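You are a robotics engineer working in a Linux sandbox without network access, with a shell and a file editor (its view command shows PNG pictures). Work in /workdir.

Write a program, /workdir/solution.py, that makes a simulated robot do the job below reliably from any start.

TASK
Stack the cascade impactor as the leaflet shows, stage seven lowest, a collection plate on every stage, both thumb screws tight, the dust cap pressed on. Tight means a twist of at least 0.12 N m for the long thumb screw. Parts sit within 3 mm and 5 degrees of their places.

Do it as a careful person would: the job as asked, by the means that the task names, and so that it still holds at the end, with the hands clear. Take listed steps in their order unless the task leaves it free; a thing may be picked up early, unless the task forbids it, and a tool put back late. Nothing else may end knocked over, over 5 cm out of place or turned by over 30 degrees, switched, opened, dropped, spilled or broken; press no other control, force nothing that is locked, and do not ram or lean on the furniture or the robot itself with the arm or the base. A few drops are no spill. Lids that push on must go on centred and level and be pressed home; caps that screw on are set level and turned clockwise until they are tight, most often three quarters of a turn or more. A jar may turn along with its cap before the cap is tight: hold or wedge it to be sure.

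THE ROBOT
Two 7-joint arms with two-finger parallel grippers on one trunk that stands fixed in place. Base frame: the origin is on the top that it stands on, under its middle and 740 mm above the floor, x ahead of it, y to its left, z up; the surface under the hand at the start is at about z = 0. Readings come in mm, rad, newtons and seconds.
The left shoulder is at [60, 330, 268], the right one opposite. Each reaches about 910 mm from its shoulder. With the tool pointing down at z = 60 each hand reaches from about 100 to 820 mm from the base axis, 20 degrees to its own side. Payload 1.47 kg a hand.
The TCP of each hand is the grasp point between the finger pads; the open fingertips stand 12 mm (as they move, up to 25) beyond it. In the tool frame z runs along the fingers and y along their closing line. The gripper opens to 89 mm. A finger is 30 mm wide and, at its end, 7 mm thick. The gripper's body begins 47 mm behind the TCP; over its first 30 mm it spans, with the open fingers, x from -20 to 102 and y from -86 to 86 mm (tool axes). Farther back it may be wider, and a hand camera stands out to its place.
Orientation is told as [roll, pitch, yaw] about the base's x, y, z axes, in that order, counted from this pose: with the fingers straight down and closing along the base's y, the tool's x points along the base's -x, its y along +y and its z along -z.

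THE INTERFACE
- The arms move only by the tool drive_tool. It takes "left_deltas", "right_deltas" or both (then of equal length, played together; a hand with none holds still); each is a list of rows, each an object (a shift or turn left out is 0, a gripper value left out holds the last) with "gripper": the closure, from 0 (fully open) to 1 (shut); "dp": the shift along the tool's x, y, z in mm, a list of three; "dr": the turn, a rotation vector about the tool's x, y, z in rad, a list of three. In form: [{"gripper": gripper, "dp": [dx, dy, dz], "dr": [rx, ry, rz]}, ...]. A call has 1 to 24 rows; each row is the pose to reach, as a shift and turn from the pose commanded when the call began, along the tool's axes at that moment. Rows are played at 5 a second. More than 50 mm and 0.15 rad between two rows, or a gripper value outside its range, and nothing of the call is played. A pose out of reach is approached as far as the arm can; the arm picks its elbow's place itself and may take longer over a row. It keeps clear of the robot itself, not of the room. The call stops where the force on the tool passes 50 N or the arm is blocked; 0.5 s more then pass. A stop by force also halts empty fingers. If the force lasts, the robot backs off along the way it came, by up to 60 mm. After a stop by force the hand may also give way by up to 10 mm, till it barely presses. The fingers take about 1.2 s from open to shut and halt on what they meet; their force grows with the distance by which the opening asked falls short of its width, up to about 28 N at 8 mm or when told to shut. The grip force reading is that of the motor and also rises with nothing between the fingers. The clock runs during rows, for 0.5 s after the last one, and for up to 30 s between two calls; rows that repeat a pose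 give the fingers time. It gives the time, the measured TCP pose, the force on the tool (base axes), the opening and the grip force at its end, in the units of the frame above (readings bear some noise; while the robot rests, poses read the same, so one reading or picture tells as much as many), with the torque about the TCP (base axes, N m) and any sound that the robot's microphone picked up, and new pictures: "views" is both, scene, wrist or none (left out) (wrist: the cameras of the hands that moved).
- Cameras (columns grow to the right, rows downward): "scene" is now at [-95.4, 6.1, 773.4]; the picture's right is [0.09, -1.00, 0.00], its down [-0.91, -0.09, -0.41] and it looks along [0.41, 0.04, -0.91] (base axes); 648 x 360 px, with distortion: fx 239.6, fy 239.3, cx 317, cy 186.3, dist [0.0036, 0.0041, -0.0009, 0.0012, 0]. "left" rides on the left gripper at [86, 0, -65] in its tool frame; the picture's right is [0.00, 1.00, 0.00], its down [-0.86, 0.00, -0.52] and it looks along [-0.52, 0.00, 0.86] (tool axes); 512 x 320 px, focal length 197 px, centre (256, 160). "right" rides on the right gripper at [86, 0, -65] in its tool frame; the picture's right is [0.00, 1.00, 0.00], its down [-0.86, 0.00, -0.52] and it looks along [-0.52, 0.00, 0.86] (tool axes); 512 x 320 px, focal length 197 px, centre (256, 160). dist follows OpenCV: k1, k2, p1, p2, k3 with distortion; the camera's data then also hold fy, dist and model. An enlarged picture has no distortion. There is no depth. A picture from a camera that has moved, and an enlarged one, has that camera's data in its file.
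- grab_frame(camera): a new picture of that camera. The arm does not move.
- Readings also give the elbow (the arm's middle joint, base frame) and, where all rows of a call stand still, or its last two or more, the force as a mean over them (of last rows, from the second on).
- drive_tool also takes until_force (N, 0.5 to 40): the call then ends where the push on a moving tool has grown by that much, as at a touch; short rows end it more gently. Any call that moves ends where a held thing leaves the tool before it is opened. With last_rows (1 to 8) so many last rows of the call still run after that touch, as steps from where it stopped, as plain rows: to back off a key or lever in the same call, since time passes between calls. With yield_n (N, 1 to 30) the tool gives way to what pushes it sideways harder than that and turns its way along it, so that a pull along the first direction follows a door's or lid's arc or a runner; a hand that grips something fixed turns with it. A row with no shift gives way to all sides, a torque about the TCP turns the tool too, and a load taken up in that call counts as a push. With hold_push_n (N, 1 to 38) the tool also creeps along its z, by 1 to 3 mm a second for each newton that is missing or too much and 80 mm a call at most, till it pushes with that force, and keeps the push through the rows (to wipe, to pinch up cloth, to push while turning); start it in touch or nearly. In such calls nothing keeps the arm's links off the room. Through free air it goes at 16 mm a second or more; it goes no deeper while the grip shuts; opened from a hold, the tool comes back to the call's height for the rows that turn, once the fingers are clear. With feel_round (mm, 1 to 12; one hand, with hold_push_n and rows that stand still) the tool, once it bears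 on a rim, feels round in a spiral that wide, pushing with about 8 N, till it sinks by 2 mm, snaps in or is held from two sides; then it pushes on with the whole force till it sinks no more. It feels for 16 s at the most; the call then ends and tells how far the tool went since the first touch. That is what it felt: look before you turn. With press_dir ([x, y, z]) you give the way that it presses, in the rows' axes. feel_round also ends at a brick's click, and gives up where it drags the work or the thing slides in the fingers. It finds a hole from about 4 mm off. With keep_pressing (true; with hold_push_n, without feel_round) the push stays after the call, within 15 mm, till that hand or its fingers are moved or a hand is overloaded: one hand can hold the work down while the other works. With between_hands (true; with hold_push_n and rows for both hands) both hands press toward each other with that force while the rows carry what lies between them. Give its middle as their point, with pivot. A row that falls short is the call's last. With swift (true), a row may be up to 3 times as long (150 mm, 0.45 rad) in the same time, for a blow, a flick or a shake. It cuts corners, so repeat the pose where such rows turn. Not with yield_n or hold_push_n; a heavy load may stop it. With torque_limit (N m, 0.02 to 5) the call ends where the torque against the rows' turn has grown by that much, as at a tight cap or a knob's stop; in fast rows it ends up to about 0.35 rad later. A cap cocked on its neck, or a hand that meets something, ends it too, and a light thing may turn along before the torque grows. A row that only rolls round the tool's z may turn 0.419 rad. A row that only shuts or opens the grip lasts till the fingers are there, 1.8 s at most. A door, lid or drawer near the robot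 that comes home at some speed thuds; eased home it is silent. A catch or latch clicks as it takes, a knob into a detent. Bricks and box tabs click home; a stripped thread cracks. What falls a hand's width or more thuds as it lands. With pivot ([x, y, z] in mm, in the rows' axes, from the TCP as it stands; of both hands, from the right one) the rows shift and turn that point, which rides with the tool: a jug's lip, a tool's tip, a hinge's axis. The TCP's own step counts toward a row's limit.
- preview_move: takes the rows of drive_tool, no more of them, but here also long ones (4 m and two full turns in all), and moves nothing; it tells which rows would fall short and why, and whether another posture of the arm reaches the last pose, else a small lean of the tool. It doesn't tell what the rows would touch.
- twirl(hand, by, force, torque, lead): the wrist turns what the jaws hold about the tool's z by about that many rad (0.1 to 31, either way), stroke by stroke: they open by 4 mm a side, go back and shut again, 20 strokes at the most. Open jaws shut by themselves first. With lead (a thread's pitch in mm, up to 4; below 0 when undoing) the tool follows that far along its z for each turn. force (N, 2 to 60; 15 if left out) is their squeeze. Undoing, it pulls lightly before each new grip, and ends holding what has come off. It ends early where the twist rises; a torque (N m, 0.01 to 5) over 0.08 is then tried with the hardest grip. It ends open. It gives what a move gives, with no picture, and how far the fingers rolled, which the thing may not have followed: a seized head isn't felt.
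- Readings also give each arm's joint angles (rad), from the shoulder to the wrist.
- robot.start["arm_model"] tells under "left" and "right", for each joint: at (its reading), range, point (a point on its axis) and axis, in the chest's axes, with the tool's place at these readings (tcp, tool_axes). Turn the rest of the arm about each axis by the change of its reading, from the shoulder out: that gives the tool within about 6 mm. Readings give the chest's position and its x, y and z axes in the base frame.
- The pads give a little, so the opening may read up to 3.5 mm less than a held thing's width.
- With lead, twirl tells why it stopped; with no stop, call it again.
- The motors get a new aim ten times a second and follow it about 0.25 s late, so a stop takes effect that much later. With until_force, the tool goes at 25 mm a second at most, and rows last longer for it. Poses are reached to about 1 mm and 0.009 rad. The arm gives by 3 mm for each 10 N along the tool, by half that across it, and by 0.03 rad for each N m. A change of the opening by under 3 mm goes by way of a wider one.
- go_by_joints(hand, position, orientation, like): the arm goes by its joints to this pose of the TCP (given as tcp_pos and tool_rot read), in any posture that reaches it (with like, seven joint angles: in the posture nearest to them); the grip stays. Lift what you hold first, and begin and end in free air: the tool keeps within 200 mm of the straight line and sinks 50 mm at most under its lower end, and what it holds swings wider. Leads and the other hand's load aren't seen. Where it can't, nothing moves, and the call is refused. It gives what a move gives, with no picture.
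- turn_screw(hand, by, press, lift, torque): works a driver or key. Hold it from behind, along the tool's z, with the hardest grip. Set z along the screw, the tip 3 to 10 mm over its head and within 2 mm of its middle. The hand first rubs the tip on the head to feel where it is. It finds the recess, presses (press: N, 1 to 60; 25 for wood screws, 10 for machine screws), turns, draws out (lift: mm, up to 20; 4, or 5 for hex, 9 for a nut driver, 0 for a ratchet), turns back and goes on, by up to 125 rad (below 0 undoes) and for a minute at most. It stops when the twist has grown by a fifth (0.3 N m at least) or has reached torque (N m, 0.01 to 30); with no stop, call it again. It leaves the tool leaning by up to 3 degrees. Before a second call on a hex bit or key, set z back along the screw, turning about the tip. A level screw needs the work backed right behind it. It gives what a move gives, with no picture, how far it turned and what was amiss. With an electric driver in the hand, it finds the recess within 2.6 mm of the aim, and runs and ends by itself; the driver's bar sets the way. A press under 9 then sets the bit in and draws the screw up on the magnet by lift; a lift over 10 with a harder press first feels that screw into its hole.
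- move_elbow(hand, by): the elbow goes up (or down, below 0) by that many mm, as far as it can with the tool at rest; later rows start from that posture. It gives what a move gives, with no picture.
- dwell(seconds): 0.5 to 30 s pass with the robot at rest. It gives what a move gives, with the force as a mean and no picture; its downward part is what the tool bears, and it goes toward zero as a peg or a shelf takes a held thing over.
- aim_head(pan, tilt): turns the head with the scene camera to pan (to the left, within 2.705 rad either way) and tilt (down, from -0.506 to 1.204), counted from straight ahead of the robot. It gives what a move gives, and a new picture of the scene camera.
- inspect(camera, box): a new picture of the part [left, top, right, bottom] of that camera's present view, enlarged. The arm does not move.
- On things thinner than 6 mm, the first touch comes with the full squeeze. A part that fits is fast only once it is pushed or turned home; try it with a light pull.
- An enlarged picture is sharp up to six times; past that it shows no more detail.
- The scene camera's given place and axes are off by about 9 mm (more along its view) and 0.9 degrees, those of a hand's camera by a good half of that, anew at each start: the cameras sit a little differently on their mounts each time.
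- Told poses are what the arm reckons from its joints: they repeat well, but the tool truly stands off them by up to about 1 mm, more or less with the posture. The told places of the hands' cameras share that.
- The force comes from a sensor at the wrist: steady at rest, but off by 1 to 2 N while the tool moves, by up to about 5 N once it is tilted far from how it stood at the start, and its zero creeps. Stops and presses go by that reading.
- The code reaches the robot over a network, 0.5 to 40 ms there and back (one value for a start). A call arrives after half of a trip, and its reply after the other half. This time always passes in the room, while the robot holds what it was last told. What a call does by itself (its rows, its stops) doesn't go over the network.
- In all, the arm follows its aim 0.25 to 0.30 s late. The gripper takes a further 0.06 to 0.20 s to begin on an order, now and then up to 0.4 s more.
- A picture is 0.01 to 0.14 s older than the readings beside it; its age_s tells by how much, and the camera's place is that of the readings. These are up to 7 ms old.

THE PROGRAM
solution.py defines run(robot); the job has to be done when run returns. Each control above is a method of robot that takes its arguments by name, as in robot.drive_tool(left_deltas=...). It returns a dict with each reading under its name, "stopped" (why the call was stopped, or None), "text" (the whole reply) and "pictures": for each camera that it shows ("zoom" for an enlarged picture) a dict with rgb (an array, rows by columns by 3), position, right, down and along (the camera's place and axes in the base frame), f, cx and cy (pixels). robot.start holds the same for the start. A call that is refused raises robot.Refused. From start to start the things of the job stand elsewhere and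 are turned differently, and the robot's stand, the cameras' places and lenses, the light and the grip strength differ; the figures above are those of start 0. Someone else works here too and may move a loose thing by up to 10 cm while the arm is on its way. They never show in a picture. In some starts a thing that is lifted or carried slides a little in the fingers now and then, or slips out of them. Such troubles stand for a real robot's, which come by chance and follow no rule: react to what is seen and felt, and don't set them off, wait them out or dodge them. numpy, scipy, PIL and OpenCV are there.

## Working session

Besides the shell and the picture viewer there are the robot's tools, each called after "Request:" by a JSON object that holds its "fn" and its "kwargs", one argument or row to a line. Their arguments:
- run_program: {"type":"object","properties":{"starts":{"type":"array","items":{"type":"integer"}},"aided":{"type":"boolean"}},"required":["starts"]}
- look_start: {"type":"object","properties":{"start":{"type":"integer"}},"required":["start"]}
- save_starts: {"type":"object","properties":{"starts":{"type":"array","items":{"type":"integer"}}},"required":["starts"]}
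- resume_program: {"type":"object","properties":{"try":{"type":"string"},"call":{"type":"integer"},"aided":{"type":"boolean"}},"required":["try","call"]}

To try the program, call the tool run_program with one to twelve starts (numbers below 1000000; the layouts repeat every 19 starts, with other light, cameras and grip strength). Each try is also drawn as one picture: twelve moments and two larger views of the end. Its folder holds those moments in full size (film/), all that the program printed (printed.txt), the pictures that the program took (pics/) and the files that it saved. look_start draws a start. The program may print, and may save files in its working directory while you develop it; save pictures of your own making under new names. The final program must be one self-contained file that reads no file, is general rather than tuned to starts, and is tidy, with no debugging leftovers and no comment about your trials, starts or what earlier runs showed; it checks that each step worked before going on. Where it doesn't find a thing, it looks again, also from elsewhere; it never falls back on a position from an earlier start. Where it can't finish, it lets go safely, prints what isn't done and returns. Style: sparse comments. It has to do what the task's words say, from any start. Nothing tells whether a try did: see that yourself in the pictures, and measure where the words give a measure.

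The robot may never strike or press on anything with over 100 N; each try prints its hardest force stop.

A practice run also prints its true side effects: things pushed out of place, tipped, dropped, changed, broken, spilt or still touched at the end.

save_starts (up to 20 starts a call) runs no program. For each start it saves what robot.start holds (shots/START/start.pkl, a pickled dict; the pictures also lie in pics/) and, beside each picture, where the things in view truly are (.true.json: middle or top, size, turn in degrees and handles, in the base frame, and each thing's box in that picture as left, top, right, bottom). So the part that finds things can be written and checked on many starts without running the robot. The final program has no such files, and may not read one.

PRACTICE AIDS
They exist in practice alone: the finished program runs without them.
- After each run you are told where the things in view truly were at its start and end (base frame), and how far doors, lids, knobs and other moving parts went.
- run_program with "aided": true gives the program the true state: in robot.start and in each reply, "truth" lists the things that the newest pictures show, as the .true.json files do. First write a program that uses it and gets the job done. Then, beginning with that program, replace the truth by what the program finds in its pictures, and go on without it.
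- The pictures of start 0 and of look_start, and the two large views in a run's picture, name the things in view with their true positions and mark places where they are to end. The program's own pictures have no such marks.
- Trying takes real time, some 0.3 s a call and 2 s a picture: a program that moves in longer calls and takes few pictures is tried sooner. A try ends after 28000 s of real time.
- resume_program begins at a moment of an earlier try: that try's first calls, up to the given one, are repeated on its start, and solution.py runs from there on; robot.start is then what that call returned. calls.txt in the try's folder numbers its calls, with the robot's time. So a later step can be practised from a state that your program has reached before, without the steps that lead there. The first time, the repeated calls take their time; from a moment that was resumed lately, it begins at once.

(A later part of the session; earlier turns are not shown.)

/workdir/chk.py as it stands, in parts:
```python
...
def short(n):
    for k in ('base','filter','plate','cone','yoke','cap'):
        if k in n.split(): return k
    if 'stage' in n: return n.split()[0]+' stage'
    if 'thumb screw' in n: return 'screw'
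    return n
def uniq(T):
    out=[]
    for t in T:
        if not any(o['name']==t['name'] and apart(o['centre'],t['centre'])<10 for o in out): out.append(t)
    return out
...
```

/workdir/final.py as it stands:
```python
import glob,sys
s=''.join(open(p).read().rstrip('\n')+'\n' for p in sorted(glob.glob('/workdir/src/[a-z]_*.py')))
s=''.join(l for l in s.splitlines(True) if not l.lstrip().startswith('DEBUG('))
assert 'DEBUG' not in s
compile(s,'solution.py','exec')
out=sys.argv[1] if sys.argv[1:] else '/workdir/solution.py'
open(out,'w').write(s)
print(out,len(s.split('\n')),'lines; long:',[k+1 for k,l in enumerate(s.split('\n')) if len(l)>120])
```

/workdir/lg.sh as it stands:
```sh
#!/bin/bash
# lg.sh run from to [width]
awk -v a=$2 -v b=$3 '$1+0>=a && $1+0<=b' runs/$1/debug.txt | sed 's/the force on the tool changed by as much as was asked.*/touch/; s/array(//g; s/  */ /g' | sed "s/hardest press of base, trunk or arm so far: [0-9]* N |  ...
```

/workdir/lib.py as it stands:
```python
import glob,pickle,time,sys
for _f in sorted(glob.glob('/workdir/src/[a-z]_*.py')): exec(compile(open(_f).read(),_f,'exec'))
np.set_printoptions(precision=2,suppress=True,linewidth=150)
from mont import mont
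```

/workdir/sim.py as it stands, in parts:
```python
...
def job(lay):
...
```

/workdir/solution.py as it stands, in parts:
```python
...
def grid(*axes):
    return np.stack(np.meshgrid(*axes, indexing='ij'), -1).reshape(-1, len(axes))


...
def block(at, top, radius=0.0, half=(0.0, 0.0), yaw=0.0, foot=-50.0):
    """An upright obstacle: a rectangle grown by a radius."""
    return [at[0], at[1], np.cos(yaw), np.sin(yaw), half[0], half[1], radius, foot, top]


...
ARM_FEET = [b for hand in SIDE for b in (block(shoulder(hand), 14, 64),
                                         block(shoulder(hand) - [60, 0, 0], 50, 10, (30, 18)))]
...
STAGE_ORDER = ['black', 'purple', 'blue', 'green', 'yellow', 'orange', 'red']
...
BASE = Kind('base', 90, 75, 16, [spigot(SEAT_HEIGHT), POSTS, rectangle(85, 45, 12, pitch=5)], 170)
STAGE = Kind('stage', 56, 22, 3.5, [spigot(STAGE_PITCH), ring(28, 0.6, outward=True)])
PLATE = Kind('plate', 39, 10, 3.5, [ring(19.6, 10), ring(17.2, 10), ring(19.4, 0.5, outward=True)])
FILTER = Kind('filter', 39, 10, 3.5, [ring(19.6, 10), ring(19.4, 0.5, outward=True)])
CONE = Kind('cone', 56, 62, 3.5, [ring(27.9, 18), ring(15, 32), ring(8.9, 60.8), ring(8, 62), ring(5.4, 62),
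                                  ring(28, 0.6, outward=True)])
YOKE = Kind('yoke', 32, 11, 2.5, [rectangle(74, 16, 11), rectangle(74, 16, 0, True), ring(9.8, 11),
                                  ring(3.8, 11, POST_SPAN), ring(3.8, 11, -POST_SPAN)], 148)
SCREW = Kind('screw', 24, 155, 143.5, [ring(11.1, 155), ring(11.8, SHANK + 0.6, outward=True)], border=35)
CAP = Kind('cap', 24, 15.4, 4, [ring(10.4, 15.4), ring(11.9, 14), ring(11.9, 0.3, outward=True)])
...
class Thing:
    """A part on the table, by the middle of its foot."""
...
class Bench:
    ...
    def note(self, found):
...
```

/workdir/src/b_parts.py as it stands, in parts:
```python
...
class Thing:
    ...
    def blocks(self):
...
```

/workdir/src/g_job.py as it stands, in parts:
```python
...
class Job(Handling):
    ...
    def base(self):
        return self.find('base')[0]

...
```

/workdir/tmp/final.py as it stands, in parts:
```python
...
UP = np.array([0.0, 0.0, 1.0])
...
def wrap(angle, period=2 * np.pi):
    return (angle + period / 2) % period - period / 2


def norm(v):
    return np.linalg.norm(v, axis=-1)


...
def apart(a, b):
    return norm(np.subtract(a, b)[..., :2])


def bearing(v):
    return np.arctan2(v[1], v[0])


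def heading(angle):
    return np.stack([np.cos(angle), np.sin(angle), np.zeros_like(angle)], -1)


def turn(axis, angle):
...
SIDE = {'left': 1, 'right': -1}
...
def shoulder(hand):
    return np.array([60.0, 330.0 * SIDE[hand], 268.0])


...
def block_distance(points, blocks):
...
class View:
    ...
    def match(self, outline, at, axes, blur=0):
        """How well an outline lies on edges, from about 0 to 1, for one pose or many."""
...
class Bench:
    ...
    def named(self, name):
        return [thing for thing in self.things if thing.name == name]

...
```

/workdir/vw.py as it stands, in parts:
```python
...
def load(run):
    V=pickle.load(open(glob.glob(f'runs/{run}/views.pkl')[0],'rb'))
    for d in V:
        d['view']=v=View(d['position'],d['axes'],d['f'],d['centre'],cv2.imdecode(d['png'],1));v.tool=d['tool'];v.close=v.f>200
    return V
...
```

View /workdir/tmp/m.png

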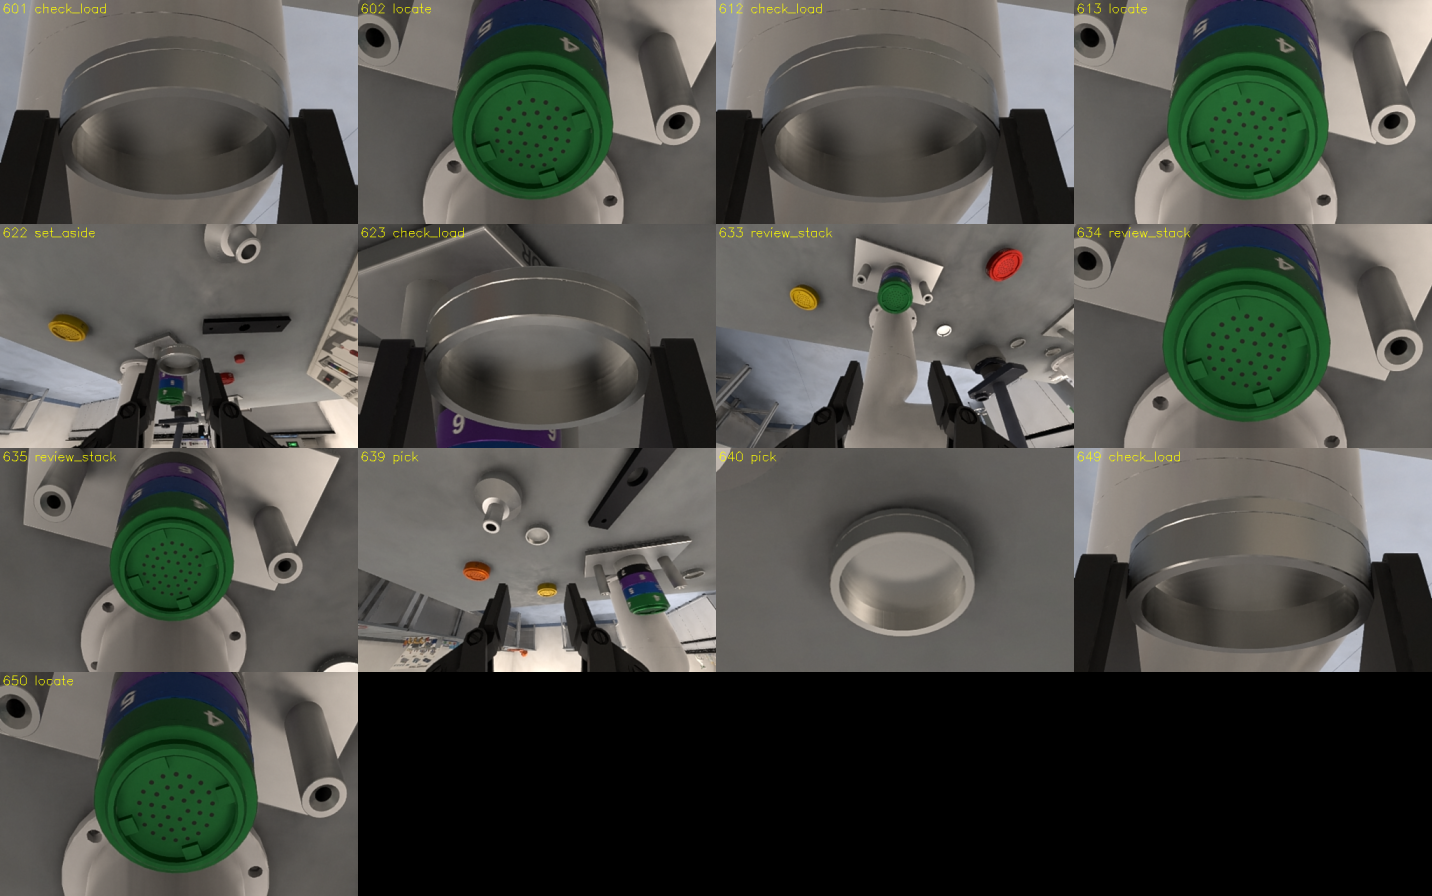

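```bash
cd /workdir; cat > t37.py <<'E'
import re,glob,pickle,numpy as np
from chk import uniq,short
for f in sorted(glob.glob('runs/02[01679]_*/debug.txt')+glob.glob('runs/03*/debug.txt')):
    st=int(re.search(r'start(\d+)',f)[1]);lay=st%19
    g=glob.glob(f'runs/01[012]_start{57+lay}/log.pkl')
    if not g: continue
    T=uniq(pickle.load(open(g[0],'rb'))['T']);P=[(short(t['name']),np.array(t['centre'][:2])) for t in T];A=[];drop=None
    for l in open(f):
        m=re.match(r'(\d+) aside \[\s*(\S+)\s+(\S+)',l)
        if m: A.append(np.array([float(m[2]),float(m[3])]))
        if 'slipped' in l: drop=int(l.split()[0])
        m=re.match(r"(\d+) seen .*?\[\s*(\S+)\s+(\S+).*?\('([a-z ]+)', array\(\[\s*([-\d.]+)\s*,\s*([-\d.]+)",l)
        if m:
            at=np.array([float(m[5]),float(m[6])]);c=[p for n,p in P if n==m[4]]+A
            d=min([np.linalg.norm(p-at) for p in c],default=-1)
            if d>6 and any(n==m[4] for n,p in P): print(f[5:17],m[1],m[4],'planned',m[2],m[3],'seen',at.round(),'off %.0f'%d,'drop',drop)
E
python3 t37.py; ./lg.sh 021_start98 400 430 170
```

```text
021_start101 123 black stage planned 178.08 -19.87 seen [179. -20.] off 70 drop None
021_start106 159 purple stage planned 362.76 467.15 seen [363. 467.] off 96 drop None
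021_start95/ 232 plate planned 164.89 232. seen [165. 232.] off 86 drop None
021_start97/ 116 black stage planned 631.45 336.67 seen [632. 336.] off 91 drop None
021_start98/ 234 blue stage planned 370.09 63.73 seen [370.  64.] off 92 drop None
021_start98/ 479 plate planned 242.96 -117.03 seen [ 242. -117.] off 15 drop 412
021_start99/ 115 plate planned 436.97 259.22 seen [438. 259.] off 69 drop None
026_start107 106 black stage planned 336.33 484.65 seen [336. 484.] off 86 drop None
026_start110 120 filter planned 109.39 89.74 seen [109.  90.] off 98 drop None
026_start122 526 green stage planned 361.29 162.11 seen [362. 162.] off 21 drop 508
026_start122 882 yoke planned 340.02 471.75 seen [340. 472.] off 13 drop 863
027_start133 223 plate planned 310.39 340.84 seen [310. 341.] off 80 drop None
027_start134 145 black stage planned 465.03 251.25 seen [465. 251.] off 63 drop None
027_start137 103 filter planned 505.46 66.19 seen [504.  66.] off 92 drop None
027_start137 147 black stage planned 433.39 247.67 seen [434. 247.] off 33 drop 131
027_start144 126 black stage planned 527.81 581.86 seen [528. 581.] off 79 drop None
027_start146 261 green stage planned 176.85 -82.73 seen [176. -83.] off 85 drop None
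027_start150 710 plate planned 177.67 192.55 seen [176. 191.] off 49 drop None
027_start160 201 black stage planned 186.58 133.56 seen [187. 133.] off 29 drop None
027_start169 651 screw planned 231.6 -90.22 seen [217. -95.] off 69 drop None
402 locate [166.58 129.79 124.05] [-0.55 -0.08 0.45] 0.0 0.59
406 seen plate left [ 240.18 -168.81 0. ] ('plate', [ 239.64, -167.7 , 1.01]), 0.54) cost 0.32 [ 1.31 0.5 -0.09 2. 0.07 0.65 0.13]
411 grip True 39.2 26.1 [ 0.7 -0.8 0.1] [ 0.38 0.33 -0.09]
412 TROUBLE plate the plate has slipped out
417 review [166. 130.76 0. ] [162.23 133.59 0. ] 1.01 0.94 0.24
418 on top None
422 seen plate left [ 420.83 -174.37 0. ] ('plate', [ 419.62, -177.15, 0.74]), 0.56) cost 0.31 [ 0.95 0.75 -0.01 1.56 0.01 0.84 -0.1 ]
427 grip True 39.2 26.0 [ 0.9 -0.8 0.3] [-0.07 -0.1 -0.09]
430 load [-0.05 0. 27.4 ] [-0.18 0.19 26.66] 0.54 [-0.07 0.18 26.58] 0.0 0.54
```

```bash
cd /workdir; cat map.py | head -30; cat > t38.py <<'E'
from sim import *
D={};gaps=[]
for lay in sorted(M):
    j=job(lay);w=j.fixtures[-1];f=np.arctan2(w[3],w[2]);wall=np.array([w[0],w[1],0])-500*heading(f)
    l=j.fixtures[0];R=turn(2,f);o=np.array([l[0],l[1],0]);o=o+((wall-o)@heading(f))*heading(f)
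    loc=lambda p:((p-o)@R)[:2]
    s=[t.at for t in j.named('screw')];st=np.mean(s,0)
    print(lay,'facing %4.0f'%np.degrees(f),'robot',loc(np.zeros(3)).round(),'base',loc(j.base.at).round(),'%4.0f'%np.degrees(wrap(j.base.yaw-f,np.pi)),'stand',loc(st).round(),'%4.0f'%np.degrees(wrap(bearing(s[0]-s[-1])-f,np.pi)),
      'yoke',loc(j.named('yoke')[0].at).round(),'%4.0f'%np.degrees(wrap(j.named('yoke')[0].yaw-f,np.pi)),len(j.things))
    for t in j.things:
        D.setdefault(t.kind.name,[]).append([*loc(t.at),min(apart(t.at,shoulder(h)) for h in SIDE),apart(t.at,np.zeros(3)),float(block_distance(t.at*[1,1,0]-20*UP,[b for u in j.things if u is not t for b in u.blocks()]+j.fixtures))-t.kind.width/2])
for k,v in D.items(): print(k,np.min(v,0).round(),np.max(v,0).round())
E
OMP_NUM_THREADS=1 python3 t38.py
```

```text
from sim import *
def draw(j,S=.55):
    xs=np.arange(700,-300,-1/S);ys=np.arange(750,-750,-1/S);P=grid(xs,ys,[0.]).reshape(len(xs),len(ys),3)
    im=np.full((len(xs),len(ys),3),235,np.uint8)
    for z,c in((3,190),(15,160),(50,110),(100,60)): im[block_distance(P+z*UP,j.blocks())<0]=c
    for t in j.things: cv2.putText(im,t.name[:3],(int((750-t.at[1])*S)-12,int((700-t.at[0])*S)+3),0,.4,(0,0,255),1)
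    return im
if __name__=='__main__':
    ims=[]
    for l in sys.argv[1:]:
        im=draw(job(int(l)));cv2.putText(im,l,(5,25),0,.8,(0,200,0),2);ims.append(im)
    mont('tmp/m.png',ims,2)
0 facing  -46 robot [-585. -397.] base [-502.  -94.]   85 stand [-517. -528.]   -3 yoke [-674.  114.]  -82 21
1 facing  -46 robot [-613. -360.] base [-585. -115.]    1 stand [-614. -487.]   25 yoke [-460. -113.]  -88 21
2 facing  -45 robot [-561. -443.] base [-559.   76.]  -87 stand [-630. -294.]   39 yoke [-453.  -81.]   83 21
3 facing    0 robot [-792. -203.] base [-623.  -73.]   58 stand [-583. -490.]  -25 yoke [-399.  181.]   88 21
4 facing  -45 robot [-617. -356.] base [-548.  -56.]  -85 stand [-468. -498.]   28 yoke [-452.  -32.]   90 21
5 facing    1 robot [-751.  171.] base [-550.  116.]   86 stand [-643. -269.]   23 yoke [-433.  221.]  -67 21
6 facing   46 robot [-551.  531.] base [-535.   76.]   83 stand [-608. -324.]   15 yoke [-360.   32.]   44 21
7 facing  -45 robot [-625. -284.] base [-570.  106.]   90 stand [-530. -158.]   -9 yoke [-474.  119.]   88 21
8 facing   -1 robot [-763. -274.] base [-596.   84.]  -90 stand [-571. -404.]    2 yoke [-420.  119.]  -27 21
9 facing   -1 robot [-752.  -65.] base [-527.   66.]   86 stand [-643. -281.]    7 yoke [-436.   70.]  -90 21
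10 facing  -43 robot [-604. -300.] base [-576.   95.]  -65 stand [-476. -340.]   -7 yoke [-424.  127.]   88 21
11 facing  -46 robot [-585. -328.] base [-524.   62.]   84 stand [-456. -328.]  -28 yoke [-439.  100.]  -87 21
12 facing  -45 robot [-597. -415.] base [-504.  -25.]   68 stand [-457. -420.]    8 yoke [-374.  144.]   11 21
14 facing   44 robot [-589.  414.] base [-632.  -37.]  -48 stand [-553. -462.]    0 yoke [-476.   21.]   86 21
15 facing   -1 robot [-762. -135.] base [-552.  -79.]  -88 stand [-524. -463.]    1 yoke [-380.  -83.]   86 21
16 facing  -47 robot [-628. -324.] base [-556.  -68.]  -89 stand [-522. -413.]   -1 yoke [-749.  230.]   88 21
17 facing   -1 robot [-711. -254.] base [-533.   57.]   84 stand [-524. -363.]   10 yoke [-375.  128.]  -22 21
18 facing   45 robot [-558.  457.] base [-534.  -18.]   83 stand [-447. -363.]   22 yoke [-420.  -10.]  -85 21
screw [-679. -530.  110.  100.   28.] [-416. -154.  651.  880.   53.]
cap [-785. -533.  208.   75.   20.] [-302.   18.  701.  920.  122.]
cone [-570. -139.  251.  233.   31.] [-247.  391.  653.  741.  106.]
yoke [-749. -113.  260.  291.   19.] [-360.  230.  502.  602.  135.]
base [-632. -115.  117.  209.   25.] [-502.  116.  316.  520.   95.]
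filter [-699. -324.   99.   84.   29.] [-346.   98.  618.  772.   75.]
stage [-760. -173.  109.  111.    3.] [-261.  559.  675.  834.  131.]
plate [-792. -594.   95.   85.   20.] [-300.  222.  661.  844.  157.]
```

```bash
cd /workdir; cat > synth.py <<'E'
"""Synthetic layouts for sim.py (numbers from 1000 on)."""
import sim
from sim import *
real=sim.job
def frame(j):
    w=j.fixtures[-1];f=np.arctan2(w[3],w[2]);wall=np.array([w[0],w[1],0])-500*heading(f)
    l=j.fixtures[0];o=np.array([l[0],l[1],0]);return o+((wall-o)@heading(f))*heading(f),f
POOL={}
for lay in sorted(M):
    j=real(lay);o,f=frame(j);s=[t.at for t in j.named('screw')]
    for t in j.things: POOL.setdefault(t.kind.name,[]).append(((t.at-o)@turn(2,f),t.yaw-f))
    POOL.setdefault('stand',[]).append(((np.mean(s,0)*[1,1,0]-o)@turn(2,f),bearing(s[0]-s[1])-f))
def job(n):
    if n<1000: return real(n)
    g=np.random.default_rng(n);j=real(int(g.choice(sorted(M))))
    d=g.normal(0,1,3)*[20,55,0]@turn(2,frame(j)[1]).T
    j.fixtures=[[b[0]+d[0],b[1]+d[1],*b[2:]] for b in j.fixtures];o,f=frame(j);j.things=[];j.screw_stand=[]
    body=[block(shoulder(h),14,64) for h in SIDE]+[block((0,0),58,52)]+ARM_FEET
    def free(pts,r,gap=22):
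        pts=pts-20*UP;other=j.fixtures+j.screw_stand+[b for t in j.things for b in t.blocks()]
        return block_distance(pts,other).min()>r+gap and block_distance(pts,body).min()>r+10 and ((pts-o)@heading(f)).min()>-815 and min(apart(pts.mean(0),shoulder(h)) for h in SIDE)<690
    def draw(name,s=45):
        p,y=POOL[name][g.integers(len(POOL[name]))];return o+turn(2,f)@(p+g.normal(0,s,3)*[1,1,0]),y+f+g.normal(0,.12)
    def rect(at,yaw,a,b): return at+grid(np.linspace(-a,a,9),np.linspace(-b,b,5),[0])@turn(2,yaw).T
    while 1:
        at,yaw=draw('base',25)
        if free(rect(at,yaw,85,45),0) and min(apart(at,shoulder(h)) for h in SIDE)<420: j.things.append(Thing(BASE,at,yaw));break
    while 1:
        at,yaw=draw('stand')
        if free(rect(at,yaw,60,35),0): break
    for s in(1,-1): j.note(Thing(SCREW,at+35*s*heading(yaw)+8*UP,0,None,1))
    while 1:
        at,yaw=draw('yoke')
        if g.random()<.3: at,yaw=j.base.at+turn(2,f)@[g.uniform(85,130),g.normal(10,25),0],f+np.pi/2+g.normal(0,.06)
        if free(rect(at,yaw,74,16),0,18): j.things.append(Thing(YOKE,at,yaw));break
    for k,c in [(CONE,None),(FILTER,None)]+[(STAGE,c) for c in STAGE_ORDER]+[(PLATE,None)]*7+[(CAP,None)]:
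        while 1:
            at,yaw=draw(k.name)
            if free(at[None],k.width/2): j.things.append(Thing(k,at,0,c));break
    j.on_table=[np.zeros(3)]+[t.at for t in j.things]
    return j
sim.job=job
if __name__=='__main__':
    a=[x for x in sys.argv[1:] if x!='-v'];L=[k for x in a for k in range(int(x.split('-')[0]),int(x.split('-')[-1])+1)]
    with Pool(2) as p: p.map(one,L,1)
E
sed -i 's/^from sim import \*/from synth import */' map.py; python3 map.py 1000 1001 1002 1003; (OMP_NUM_THREADS=1 nohup python3 synth.py 1000-1139 > tmp/synth1.txt 2>&1 &); sleep 5; head -3 solution.py; tail -3 solution.py
```

```text
"""Assembles the cascade impactor of the leaflet. Lengths are in mm, angles in rad."""
from contextlib import suppress
from functools import partial
    except Exception: print(traceback.format_exc()[-500:])
    _save(None)
SIDE_VIEW=False
```

View /workdir/tmp/m.png

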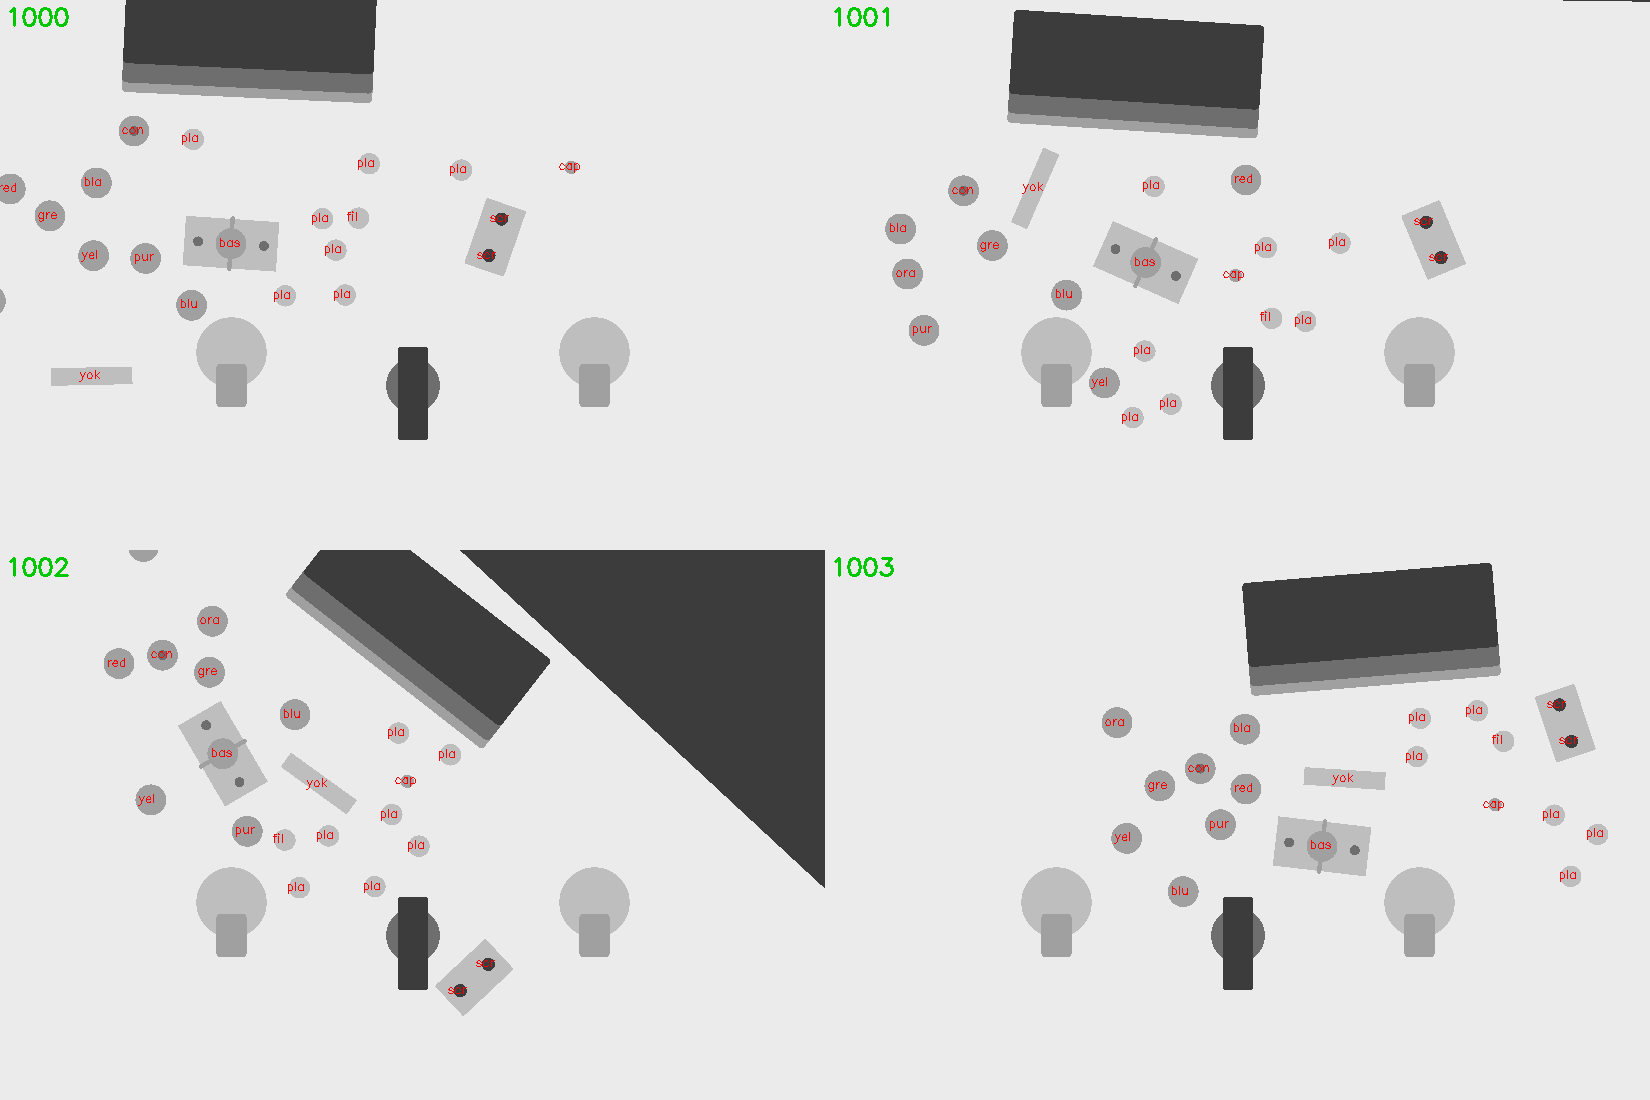

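Request:
{"fn": "run_program", "kwargs": {
  "starts": [179,188,198,207]
}}

```text
start 179: the program ran to its end; ended at 1441 s after 964 calls; force stops 0; side effects: none; picture: runs/029_start179/film.png
truly, at the start (base frame, mm): impactor base middle [175.0, 354.0, 38.0], turned 89.0 degrees; backup filter middle [178.0, 173.0, 5.0], turned 145.0 degrees; black jet stage middle [362.0, 683.0, 11.0], turned -96.0 degrees; collection plate middle [80.0, -61.0, 5.0], turned -153.0 degrees; purple jet stage middle [247.0, 530.0, 11.0], turned 108.0 degrees; collection plate middle [164.0, -23.0, 5.0], turned -27.0 degrees; collection plate middle [299.0, -126.0, 5.0], turned -120.0 degrees; green jet stage middle [360.0, 183.0, 11.0], turned 178.0 degrees; collection plate middle [77.0, -205.0, 5.0], turned 124.0 degrees; collection plate middle [286.0, 6.0, 5.0], turned -54.0 degrees; orange jet stage middle [221.0, 676.0, 11.0], turned -78.0 degrees; collection plate middle [67.0, 183.0, 5.0], turned -170.0 degrees; red jet stage middle [252.0, 155.0, 11.0], turned 175.0 degrees; collection plate middle [355.0, 55.0, 5.0], turned 25.0 degrees; inlet cone middle [368.0, 543.0, 31.0], turned 23.0 degrees; clamp yoke middle [352.0, 385.0, 6.0], turned 152.0 degrees
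truly, at the end (base frame, mm): impactor base middle [206.0, 333.0, 38.0], turned 87.0 degrees; black jet stage middle [209.0, 333.0, 45.0], turned 110.0 degrees; purple jet stage middle [209.0, 333.0, 63.0], turned -56.0 degrees; blue jet stage middle [210.0, 333.0, 81.0], turned 51.0 degrees; green jet stage middle [210.0, 333.0, 99.0], turned 169.0 degrees; yellow jet stage middle [210.0, 333.0, 117.0], turned -150.0 degrees; orange jet stage middle [210.0, 333.0, 135.0], turned -168.0 degrees; red jet stage middle [210.0, 333.0, 153.0], turned -110.0 degrees; inlet cone middle [210.0, 333.0, 191.0], turned 23.0 degrees; clamp yoke middle [209.0, 333.0, 197.0], turned -93.0 degrees; long thumb screw middle [206.0, 273.0, 143.0], turned -22.0 degrees; long thumb screw middle [212.0, 393.0, 143.0], turned -74.0 degrees; dust cap middle [210.0, 333.0, 219.0], turned 49.0 degrees; leaflet middle [580.0, 262.0, 133.0], turned -91.0 degrees
purple stage: the purple stage has slipped out
The impactor is assembled.
cpu 212

start 188: the program ran to its end; ended at 1390 s after 954 calls; force stops 0; side effects: none; picture: runs/029_start188/film.png
truly, at the start (base frame, mm): impactor base middle [183.0, 309.0, 38.0], turned -97.0 degrees; backup filter middle [221.0, 38.0, 5.0], turned 34.0 degrees; black jet stage middle [38.0, 662.0, 11.0], turned -118.0 degrees; collection plate middle [322.0, 165.0, 5.0], turned 106.0 degrees; purple jet stage middle [54.0, 199.0, 11.0], turned 175.0 degrees; collection plate middle [335.0, 82.0, 5.0], turned -98.0 degrees; blue jet stage middle [195.0, 611.0, 11.0], turned 142.0 degrees; collection plate middle [376.0, -24.0, 5.0], turned 95.0 degrees; green jet stage middle [347.0, 287.0, 11.0], turned 85.0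 degrees; collection plate middle [130.0, 174.0, 5.0], turned -59.0 degrees; yellow jet stage middle [21.0, 446.0, 11.0], turned -172.0 degrees; collection plate middle [414.0, 205.0, 5.0], turned 7.0 degrees; orange jet stage middle [313.0, 712.0, 11.0], turned 43.0 degrees; collection plate middle [219.0, 155.0, 5.0], turned 1.0 degrees; red jet stage middle [201.0, 483.0, 11.0], turned -42.0 degrees; collection plate middle [7.0, 92.0, 5.0], turned -13.0 degrees
truly, at the end (base frame, mm): impactor base middle [215.0, 288.0, 38.0], turned -97.0 degrees; black jet stage middle [213.0, 289.0, 45.0], turned 107.0 degrees; purple jet stage middle [213.0, 289.0, 63.0], turned 52.0 degrees; blue jet stage middle [213.0, 289.0, 81.0], turned 36.0 degrees; green jet stage middle [213.0, 289.0, 99.0], turned 104.0 degrees; yellow jet stage middle [213.0, 289.0, 117.0], turned 17.0 degrees; orange jet stage middle [213.0, 288.0, 135.0], turned -22.0 degrees; red jet stage middle [213.0, 288.0, 153.0], turned -42.0 degrees; inlet cone middle [214.0, 288.0, 191.0], turned -168.0 degrees; clamp yoke middle [213.0, 288.0, 197.0], turned -97.0 degrees; long thumb screw middle [205.0, 229.0, 143.0], turned -34.0 degrees; long thumb screw middle [220.0, 348.0, 143.0], turned -60.0 degrees; dust cap middle [214.0, 288.0, 220.0], turned -84.0 degrees; leaflet middle [561.0, 261.0, 133.0], turned -93.0 degrees
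yellow stage: the yellow stage has slipped out
The impactor is assembled.
cpu 191

start 198: the program ran to its end; ended at 1583 s after 1067 calls; force stops 0; side effects: none; picture: runs/029_start198/film.png
truly, at the start (base frame, mm): impactor base middle [175.0, 354.0, 38.0], turned 89.0 degrees; backup filter middle [178.0, 173.0, 5.0], turned 145.0 degrees; black jet stage middle [362.0, 683.0, 11.0], turned -96.0 degrees; collection plate middle [80.0, -61.0, 5.0], turned -153.0 degrees; collection plate middle [164.0, -23.0, 5.0], turned -27.0 degrees; blue jet stage middle [112.0, 650.0, 11.0], turned -129.0 degrees; collection plate middle [299.0, -126.0, 5.0], turned -120.0 degrees; green jet stage middle [360.0, 183.0, 11.0], turned 178.0 degrees; collection plate middle [77.0, -205.0, 5.0], turned 124.0 degrees; yellow jet stage middle [76.0, 543.0, 11.0], turned -60.0 degrees; collection plate middle [286.0, 6.0, 5.0], turned -54.0 degrees; collection plate middle [67.0, 183.0, 5.0], turned -170.0 degrees; red jet stage middle [252.0, 155.0, 11.0], turned 175.0 degrees; collection plate middle [355.0, 55.0, 5.0], turned 25.0 degrees; inlet cone middle [368.0, 543.0, 31.0], turned 23.0 degrees; clamp yoke middle [352.0, 385.0, 6.0], turned 152.0 degrees
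truly, at the end (base frame, mm): impactor base middle [205.0, 333.0, 38.0], turned 87.0 degrees; black jet stage middle [208.0, 333.0, 45.0], turned 114.0 degrees; purple jet stage middle [208.0, 332.0, 63.0], turned -42.0 degrees; blue jet stage middle [208.0, 332.0, 81.0], turned 51.0 degrees; green jet stage middle [208.0, 332.0, 99.0], turned 164.0 degrees; yellow jet stage middle [209.0, 332.0, 117.0], turned -151.0 degrees; orange jet stage middle [210.0, 332.0, 135.0], turned -109.0 degrees; red jet stage middle [209.0, 332.0, 153.0], turned -171.0 degrees; inlet cone middle [209.0, 332.0, 191.0], turned 23.0 degrees; clamp yoke middle [208.0, 332.0, 197.0], turned -93.0 degrees; long thumb screw middle [211.0, 392.0, 143.0], turned 29.0 degrees; long thumb screw middle [205.0, 273.0, 143.0], turned -62.0 degrees; dust cap middle [209.0, 332.0, 220.0], turned 48.0 degrees
plate: the plate has slipped out
yoke: the yoke has slipped out
yoke: the yoke has slipped out
The impactor is assembled.
cpu 233

start 207: the program ran to its end; ended at 1389 s after 965 calls; force stops 0; side effects: none; picture: runs/029_start207/film.png
truly, at the start (base frame, mm): impactor base middle [183.0, 309.0, 38.0], turned -97.0 degrees; backup filter middle [221.0, 38.0, 5.0], turned 34.0 degrees; black jet stage middle [38.0, 662.0, 11.0], turned -118.0 degrees; collection plate middle [322.0, 165.0, 5.0], turned 106.0 degrees; purple jet stage middle [54.0, 199.0, 11.0], turned 175.0 degrees; collection plate middle [335.0, 82.0, 5.0], turned -98.0 degrees; blue jet stage middle [195.0, 611.0, 11.0], turned 142.0 degrees; collection plate middle [376.0, -24.0, 5.0], turned 95.0 degrees; green jet stage middle [347.0, 287.0, 11.0], turned 85.0 degrees; collection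 plate middle [130.0, 174.0, 5.0], turned -59.0 degrees; yellow jet stage middle [21.0, 446.0, 11.0], turned -172.0 degrees; collection plate middle [414.0, 205.0, 5.0], turned 7.0 degrees; orange jet stage middle [313.0, 712.0, 11.0], turned 43.0 degrees; collection plate middle [219.0, 155.0, 5.0], turned 1.0 degrees; red jet stage middle [201.0, 483.0, 11.0], turned -42.0 degrees; collection plate middle [7.0, 92.0, 5.0], turned -13.0 degrees
truly, at the end (base frame, mm): impactor base middle [205.0, 282.0, 38.0], turned -96.0 degrees; black jet stage middle [203.0, 283.0, 45.0], turned 32.0 degrees; purple jet stage middle [203.0, 283.0, 63.0], turned -19.0 degrees; blue jet stage middle [203.0, 283.0, 81.0], turned -38.0 degrees; green jet stage middle [204.0, 283.0, 99.0], turned 55.0 degrees; yellow jet stage middle [204.0, 283.0, 117.0], turned -37.0 degrees; orange jet stage middle [203.0, 283.0, 135.0], turned 13.0 degrees; red jet stage middle [203.0, 283.0, 153.0], turned -72.0 degrees; inlet cone middle [203.0, 283.0, 191.0], turned 162.0 degrees; clamp yoke middle [203.0, 283.0, 197.0], turned -96.0 degrees; long thumb screw middle [196.0, 223.0, 143.0], turned -47.0 degrees; long thumb screw middle [209.0, 342.0, 143.0], turned -71.0 degrees; dust cap middle [203.0, 283.0, 219.0], turned -84.0 degrees; leaflet middle [561.0, 261.0, 133.0], turned -93.0 degrees
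The impactor is assembled.
cpu 202
```

```bash
cd /workdir; wc -l tmp/synth1.txt; grep -c "FAILED$" tmp/synth1.txt; grep "FAILED$\|Error" tmp/synth1.txt | awk '{printf "%s %s ", $1,$2; print substr($0,length($0)-110)}'
```

```text
119 tmp/synth1.txt
2
1009 36s  at the yoke>,<TROUBLE yoke no hand gets at the yoke>,<TROUBLE yoke no hand gets at the yoke>,<TROUBLE y FAILED
1013 78s ets at the screw>,<TROUBLE screw no hand gets at the screw>,<TROUBLE screw no hand gets at the screw>,<T FAILED
```

```bash
cd /workdir && ls && tail -30 tmp/synth1.txt | cut -c1-220; grep -c . tmp/synth1.txt; pgrep -af synth
```

```text
build.py
chk.py
data.py
dev
ed.py
exp_common.py
final.py
kin0.py
lg.sh
lib.py
lib0.py
lint.py
map.py
mont.py
pics
plot.py
runs
shots
sim.py
solution.py
src
st.py
start0
synth.py
t1.py
t10.py
t11.py
t12.py
t13.py
t14.py
t15.py
t16.py
t17.py
t18.py
t19.py
t2.py
t20.py
t21.py
t22.py
t23.py
t24.py
t25.py
t26.py
t27.py
t28.py
t29.py
t3.py
t30.py
t31.py
t32.py
t33.py
t34.py
t35.py
t36.py
t37.py
t38.py
t4.py
t5.py
t6.py
t7.py
t8.py
t9.py
tmp
vw.py
1089 37s 542 129 blu:g3.2,relay,l ora:g1.4,l con:g3.2,relay,r
1090 59s 651 145 pur:g2.3,relay,r gre:g1.9,relay,r pla:g1.6,relay,r pla:g1.9,relay,l red:<FAILED WAY right >,R677/212/5,g1.5,r pla:g2.5,relay,r cap:<FAILED WAY left >,R72/67/3,<FAILED WAY left >,<FAILED WAY left >,R600/1
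1091 52s 618 137 fil:g1.2,r bla:l1.3 pla:R540/133/6,R11/223/4,r pur:l1.2 pla:R63/122/5,l pla:g1.4,relay,l ora:g1.6,relay,l pla:g2.3,relay,l pla:R214/101/6,g2.7,relay,l scr:R170/184/5,r scr:R171/242/5,r
1092 25s 599 141 bla:g1.4,r gre:relay,r yel:relay,r ora:R9/231/5,R1410/231/6,relay,r red:relay,r yok:relay,r
1093 32s 618 141 fil:R247/128/6,r bla:relay,r pur:relay,r blu:relay,r gre:relay,r yel:l1.5 pla:l1.2 ora:l1.2 pla:R11/257/5,r pla:g2.9,relay,l scr:roll5.3 tig:roll4.8
1094 25s 532 129 fil:r1.3 bla:relay,r pla:l2.2 pur:relay,r1.4 pla:l1.6 blu:l1.7 pla:l1.3 gre:l1.3 pla:l1.2
1095 21s 516 125 pla:g1.5,relay,l
1096 32s 620 141 bla:relay,r pur:relay,r blu:relay,r gre:relay,r pla:l1.3 yel:l1.3 ora:relay,r pla:g1.6,l tig:roll5.4
1097 40s 595 141 pla:R174/236/5,g1.5,relay,l pla:g1.7,relay,l red:relay,l pla:g2.1,relay,l cap:g3.5,relay,l
1098 35s 592 137 pla:R59/153/6,R51/196/5,r gre:g1.8,relay,r yel:g1.4,relay,l pla:g1.4,relay,l pla:g1.6,relay,l
1099 32s 586 137 ora:g1.4,relay,l pla:g1.2,relay,l red:g1.3,relay,l pla:g1.6,relay,l scr:g1.4,r
1100 33s 565 137 fil:l(-0.20)1.8 bla:l(-0.40)1.5 pla:l(-0.20)1.7 pur:l(-0.20)1.7 pla:l2.0 blu:l2.0 pla:l(-0.20)1.4 gre:l1.5 pla:g1.3,l1.3 yel:l1.2 pla:relay,l pla:relay,l pla:g2.4,relay,l cap:g1.6,relay,l
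1101 34s 575 137 fil:g1.3,relay,r blu:g1.8,l ora:relay,l pla:g1.3,relay,l pla:g2.4,relay,l
1102 20s 541 133 bla:<make way yoke >,relay,relay,r blu:relay,r
1104 27s 558 133 bla:g1.8,relay,r blu:g1.2,relay,r gre:l1.3 pla:g3.0,relay,l yok:g2.0,l
1103 50s 591 129 fil:g2.7,R178/163/6,relay,r pla:R231/173/5,R11/272/5,r pla:R16/211/6,R8/270/5,r pla:g1.7,l yok:R0/212/7,r scr:R13/225/5,r scr:R32/264/4,R390/218/6,r cap:g1.6,relay,l
1105 22s 567 137 gre:R2/181/4,relay,r yel:relay,r red:relay,r con:relay,r
1107 20s 525 129 bla:g1.3,r blu:g1.6,relay,r pla:g2.7,relay,r
1106 37s 594 137 fil:g1.9,l pla:r1.5 pla:r1.3 gre:r1.2 pla:g2.1,relay,l yel:g1.3,l pla:g2.3,relay,r pla:g3.6,relay,r pla:g4.0,relay,r
1108 32s 564 133 fil:relay,l pla:g1.6,l pla:g1.8,relay,l scr:R14/281/5,l scr:R29/227/5,g1.5,R257/287/4,l(-0.40)1.4 cap:g1.8,relay,l
1109 35s 598 137 fil:g1.2,relay,r bla:l1.4 pur:l1.3 pla:l1.2 pla:R117/225/5,r pla:g1.5,R41/165/7,r pla:relay,l pla:g1.2,relay,l pla:g1.4,R6/219/7,relay,l scr:R23/250/5,l scr:g2.0,l
1110 26s 561 129 fil:relay,l pla:r1.3 gre:R248/142/7,l yel:g1.3,l red:g1.9,relay,r
1111 39s 631 141 fil:g1.3,relay,l bla:<make way yoke >,relay,l pla:g1.4,R590/286/5,relay,r pla:g1.9,R295/204/6,relay,l pla:g2.8,relay,l scr:R406/248/5,R118/224/5,r scr:R19/251/4,R644/209/5,r cap:R132/253/5,r
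1112 30s 591 141 fil:l2.0 bla:g1.3,r(-0.20)1.7 pla:l1.7 pur:l1.7 pla:l1.4 blu:l1.3 pla:l1.2 gre:l1.2 pla:g1.9,relay,l ora:g1.5,relay,l pla:g2.0,relay,l pla:g2.1,relay,l cap:R53/258/5,relay,l
1114 30s 601 141 bla:relay,r pur:relay,r blu:g1.8,relay,r gre:l1.3 pla:g1.9,relay,l con:relay,l
1113 34s 559 129 bla:R358/192/5,g2.2,R162/214/5,relay,r pur:l1.2 red:g1.3,relay,l scr:g1.5,r(-0.40)1.6
1115 26s 557 137 fil:g2.6,relay,l pla:g1.2,relay,l pla:g1.5,relay,l pla:g2.6,R11/178/5,relay,l
1116 42s 616 148 sur:<ease [192.68 265.11   0.  ] [ 41.53 -11.13   0.  ]>,<TOUCH d -8>,<TOUCH d -11>,<TOUCH d -10>,<TOUCH d -12>,<TOUCH d -2>,<TOUCH d -4>,<TOUCH d -6>,<TOUCH d -8>,<TOUCH d - bla:relay,r pur:relay,r pla:
1117 27s 575 137 bla:g1.2,relay,l blu:relay,l ora:g1.8,relay,l pla:g1.6,l pla:R73/117/4,g1.4,relay,l
1118 26s 576 133 bla:relay,r pur:relay,r blu:l1.5 gre:l1.2 pla:g1.9,relay,l scr:l(0.25)1.4
119
```

```bash
cd /workdir && python3 final.py && wc solution.py && python3 lint.py solution.py | head -40
```

```text
/workdir/solution.py 1998 lines; long: []
 1997 11573 96182 solution.py
unused local arm_spheres frames
unused local arm_spheres points
unused local arm_spheres mirror
unused local follow points
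unused local route axes
unused local rectangle outward
unused local rectangle pitch
unused local grain points
unused local shade at
unused local shade z
unused local shade around
unused local detect suits
unused local detect foot
unused local leaflet_blocks at
unused local leaflet_blocks yaw
unused local named name
unused local blocks without
unused local calibrate outward
unused local calibrate tcp
unused local plan_release at
unused local free_spots hull
unused local good_spots there
unused local stacked kind
unused local ease_base blocks
unused local ease_base rim
unused local lambda side
unused local yoke_slope at
unused local yoke_slope score
unused run
```

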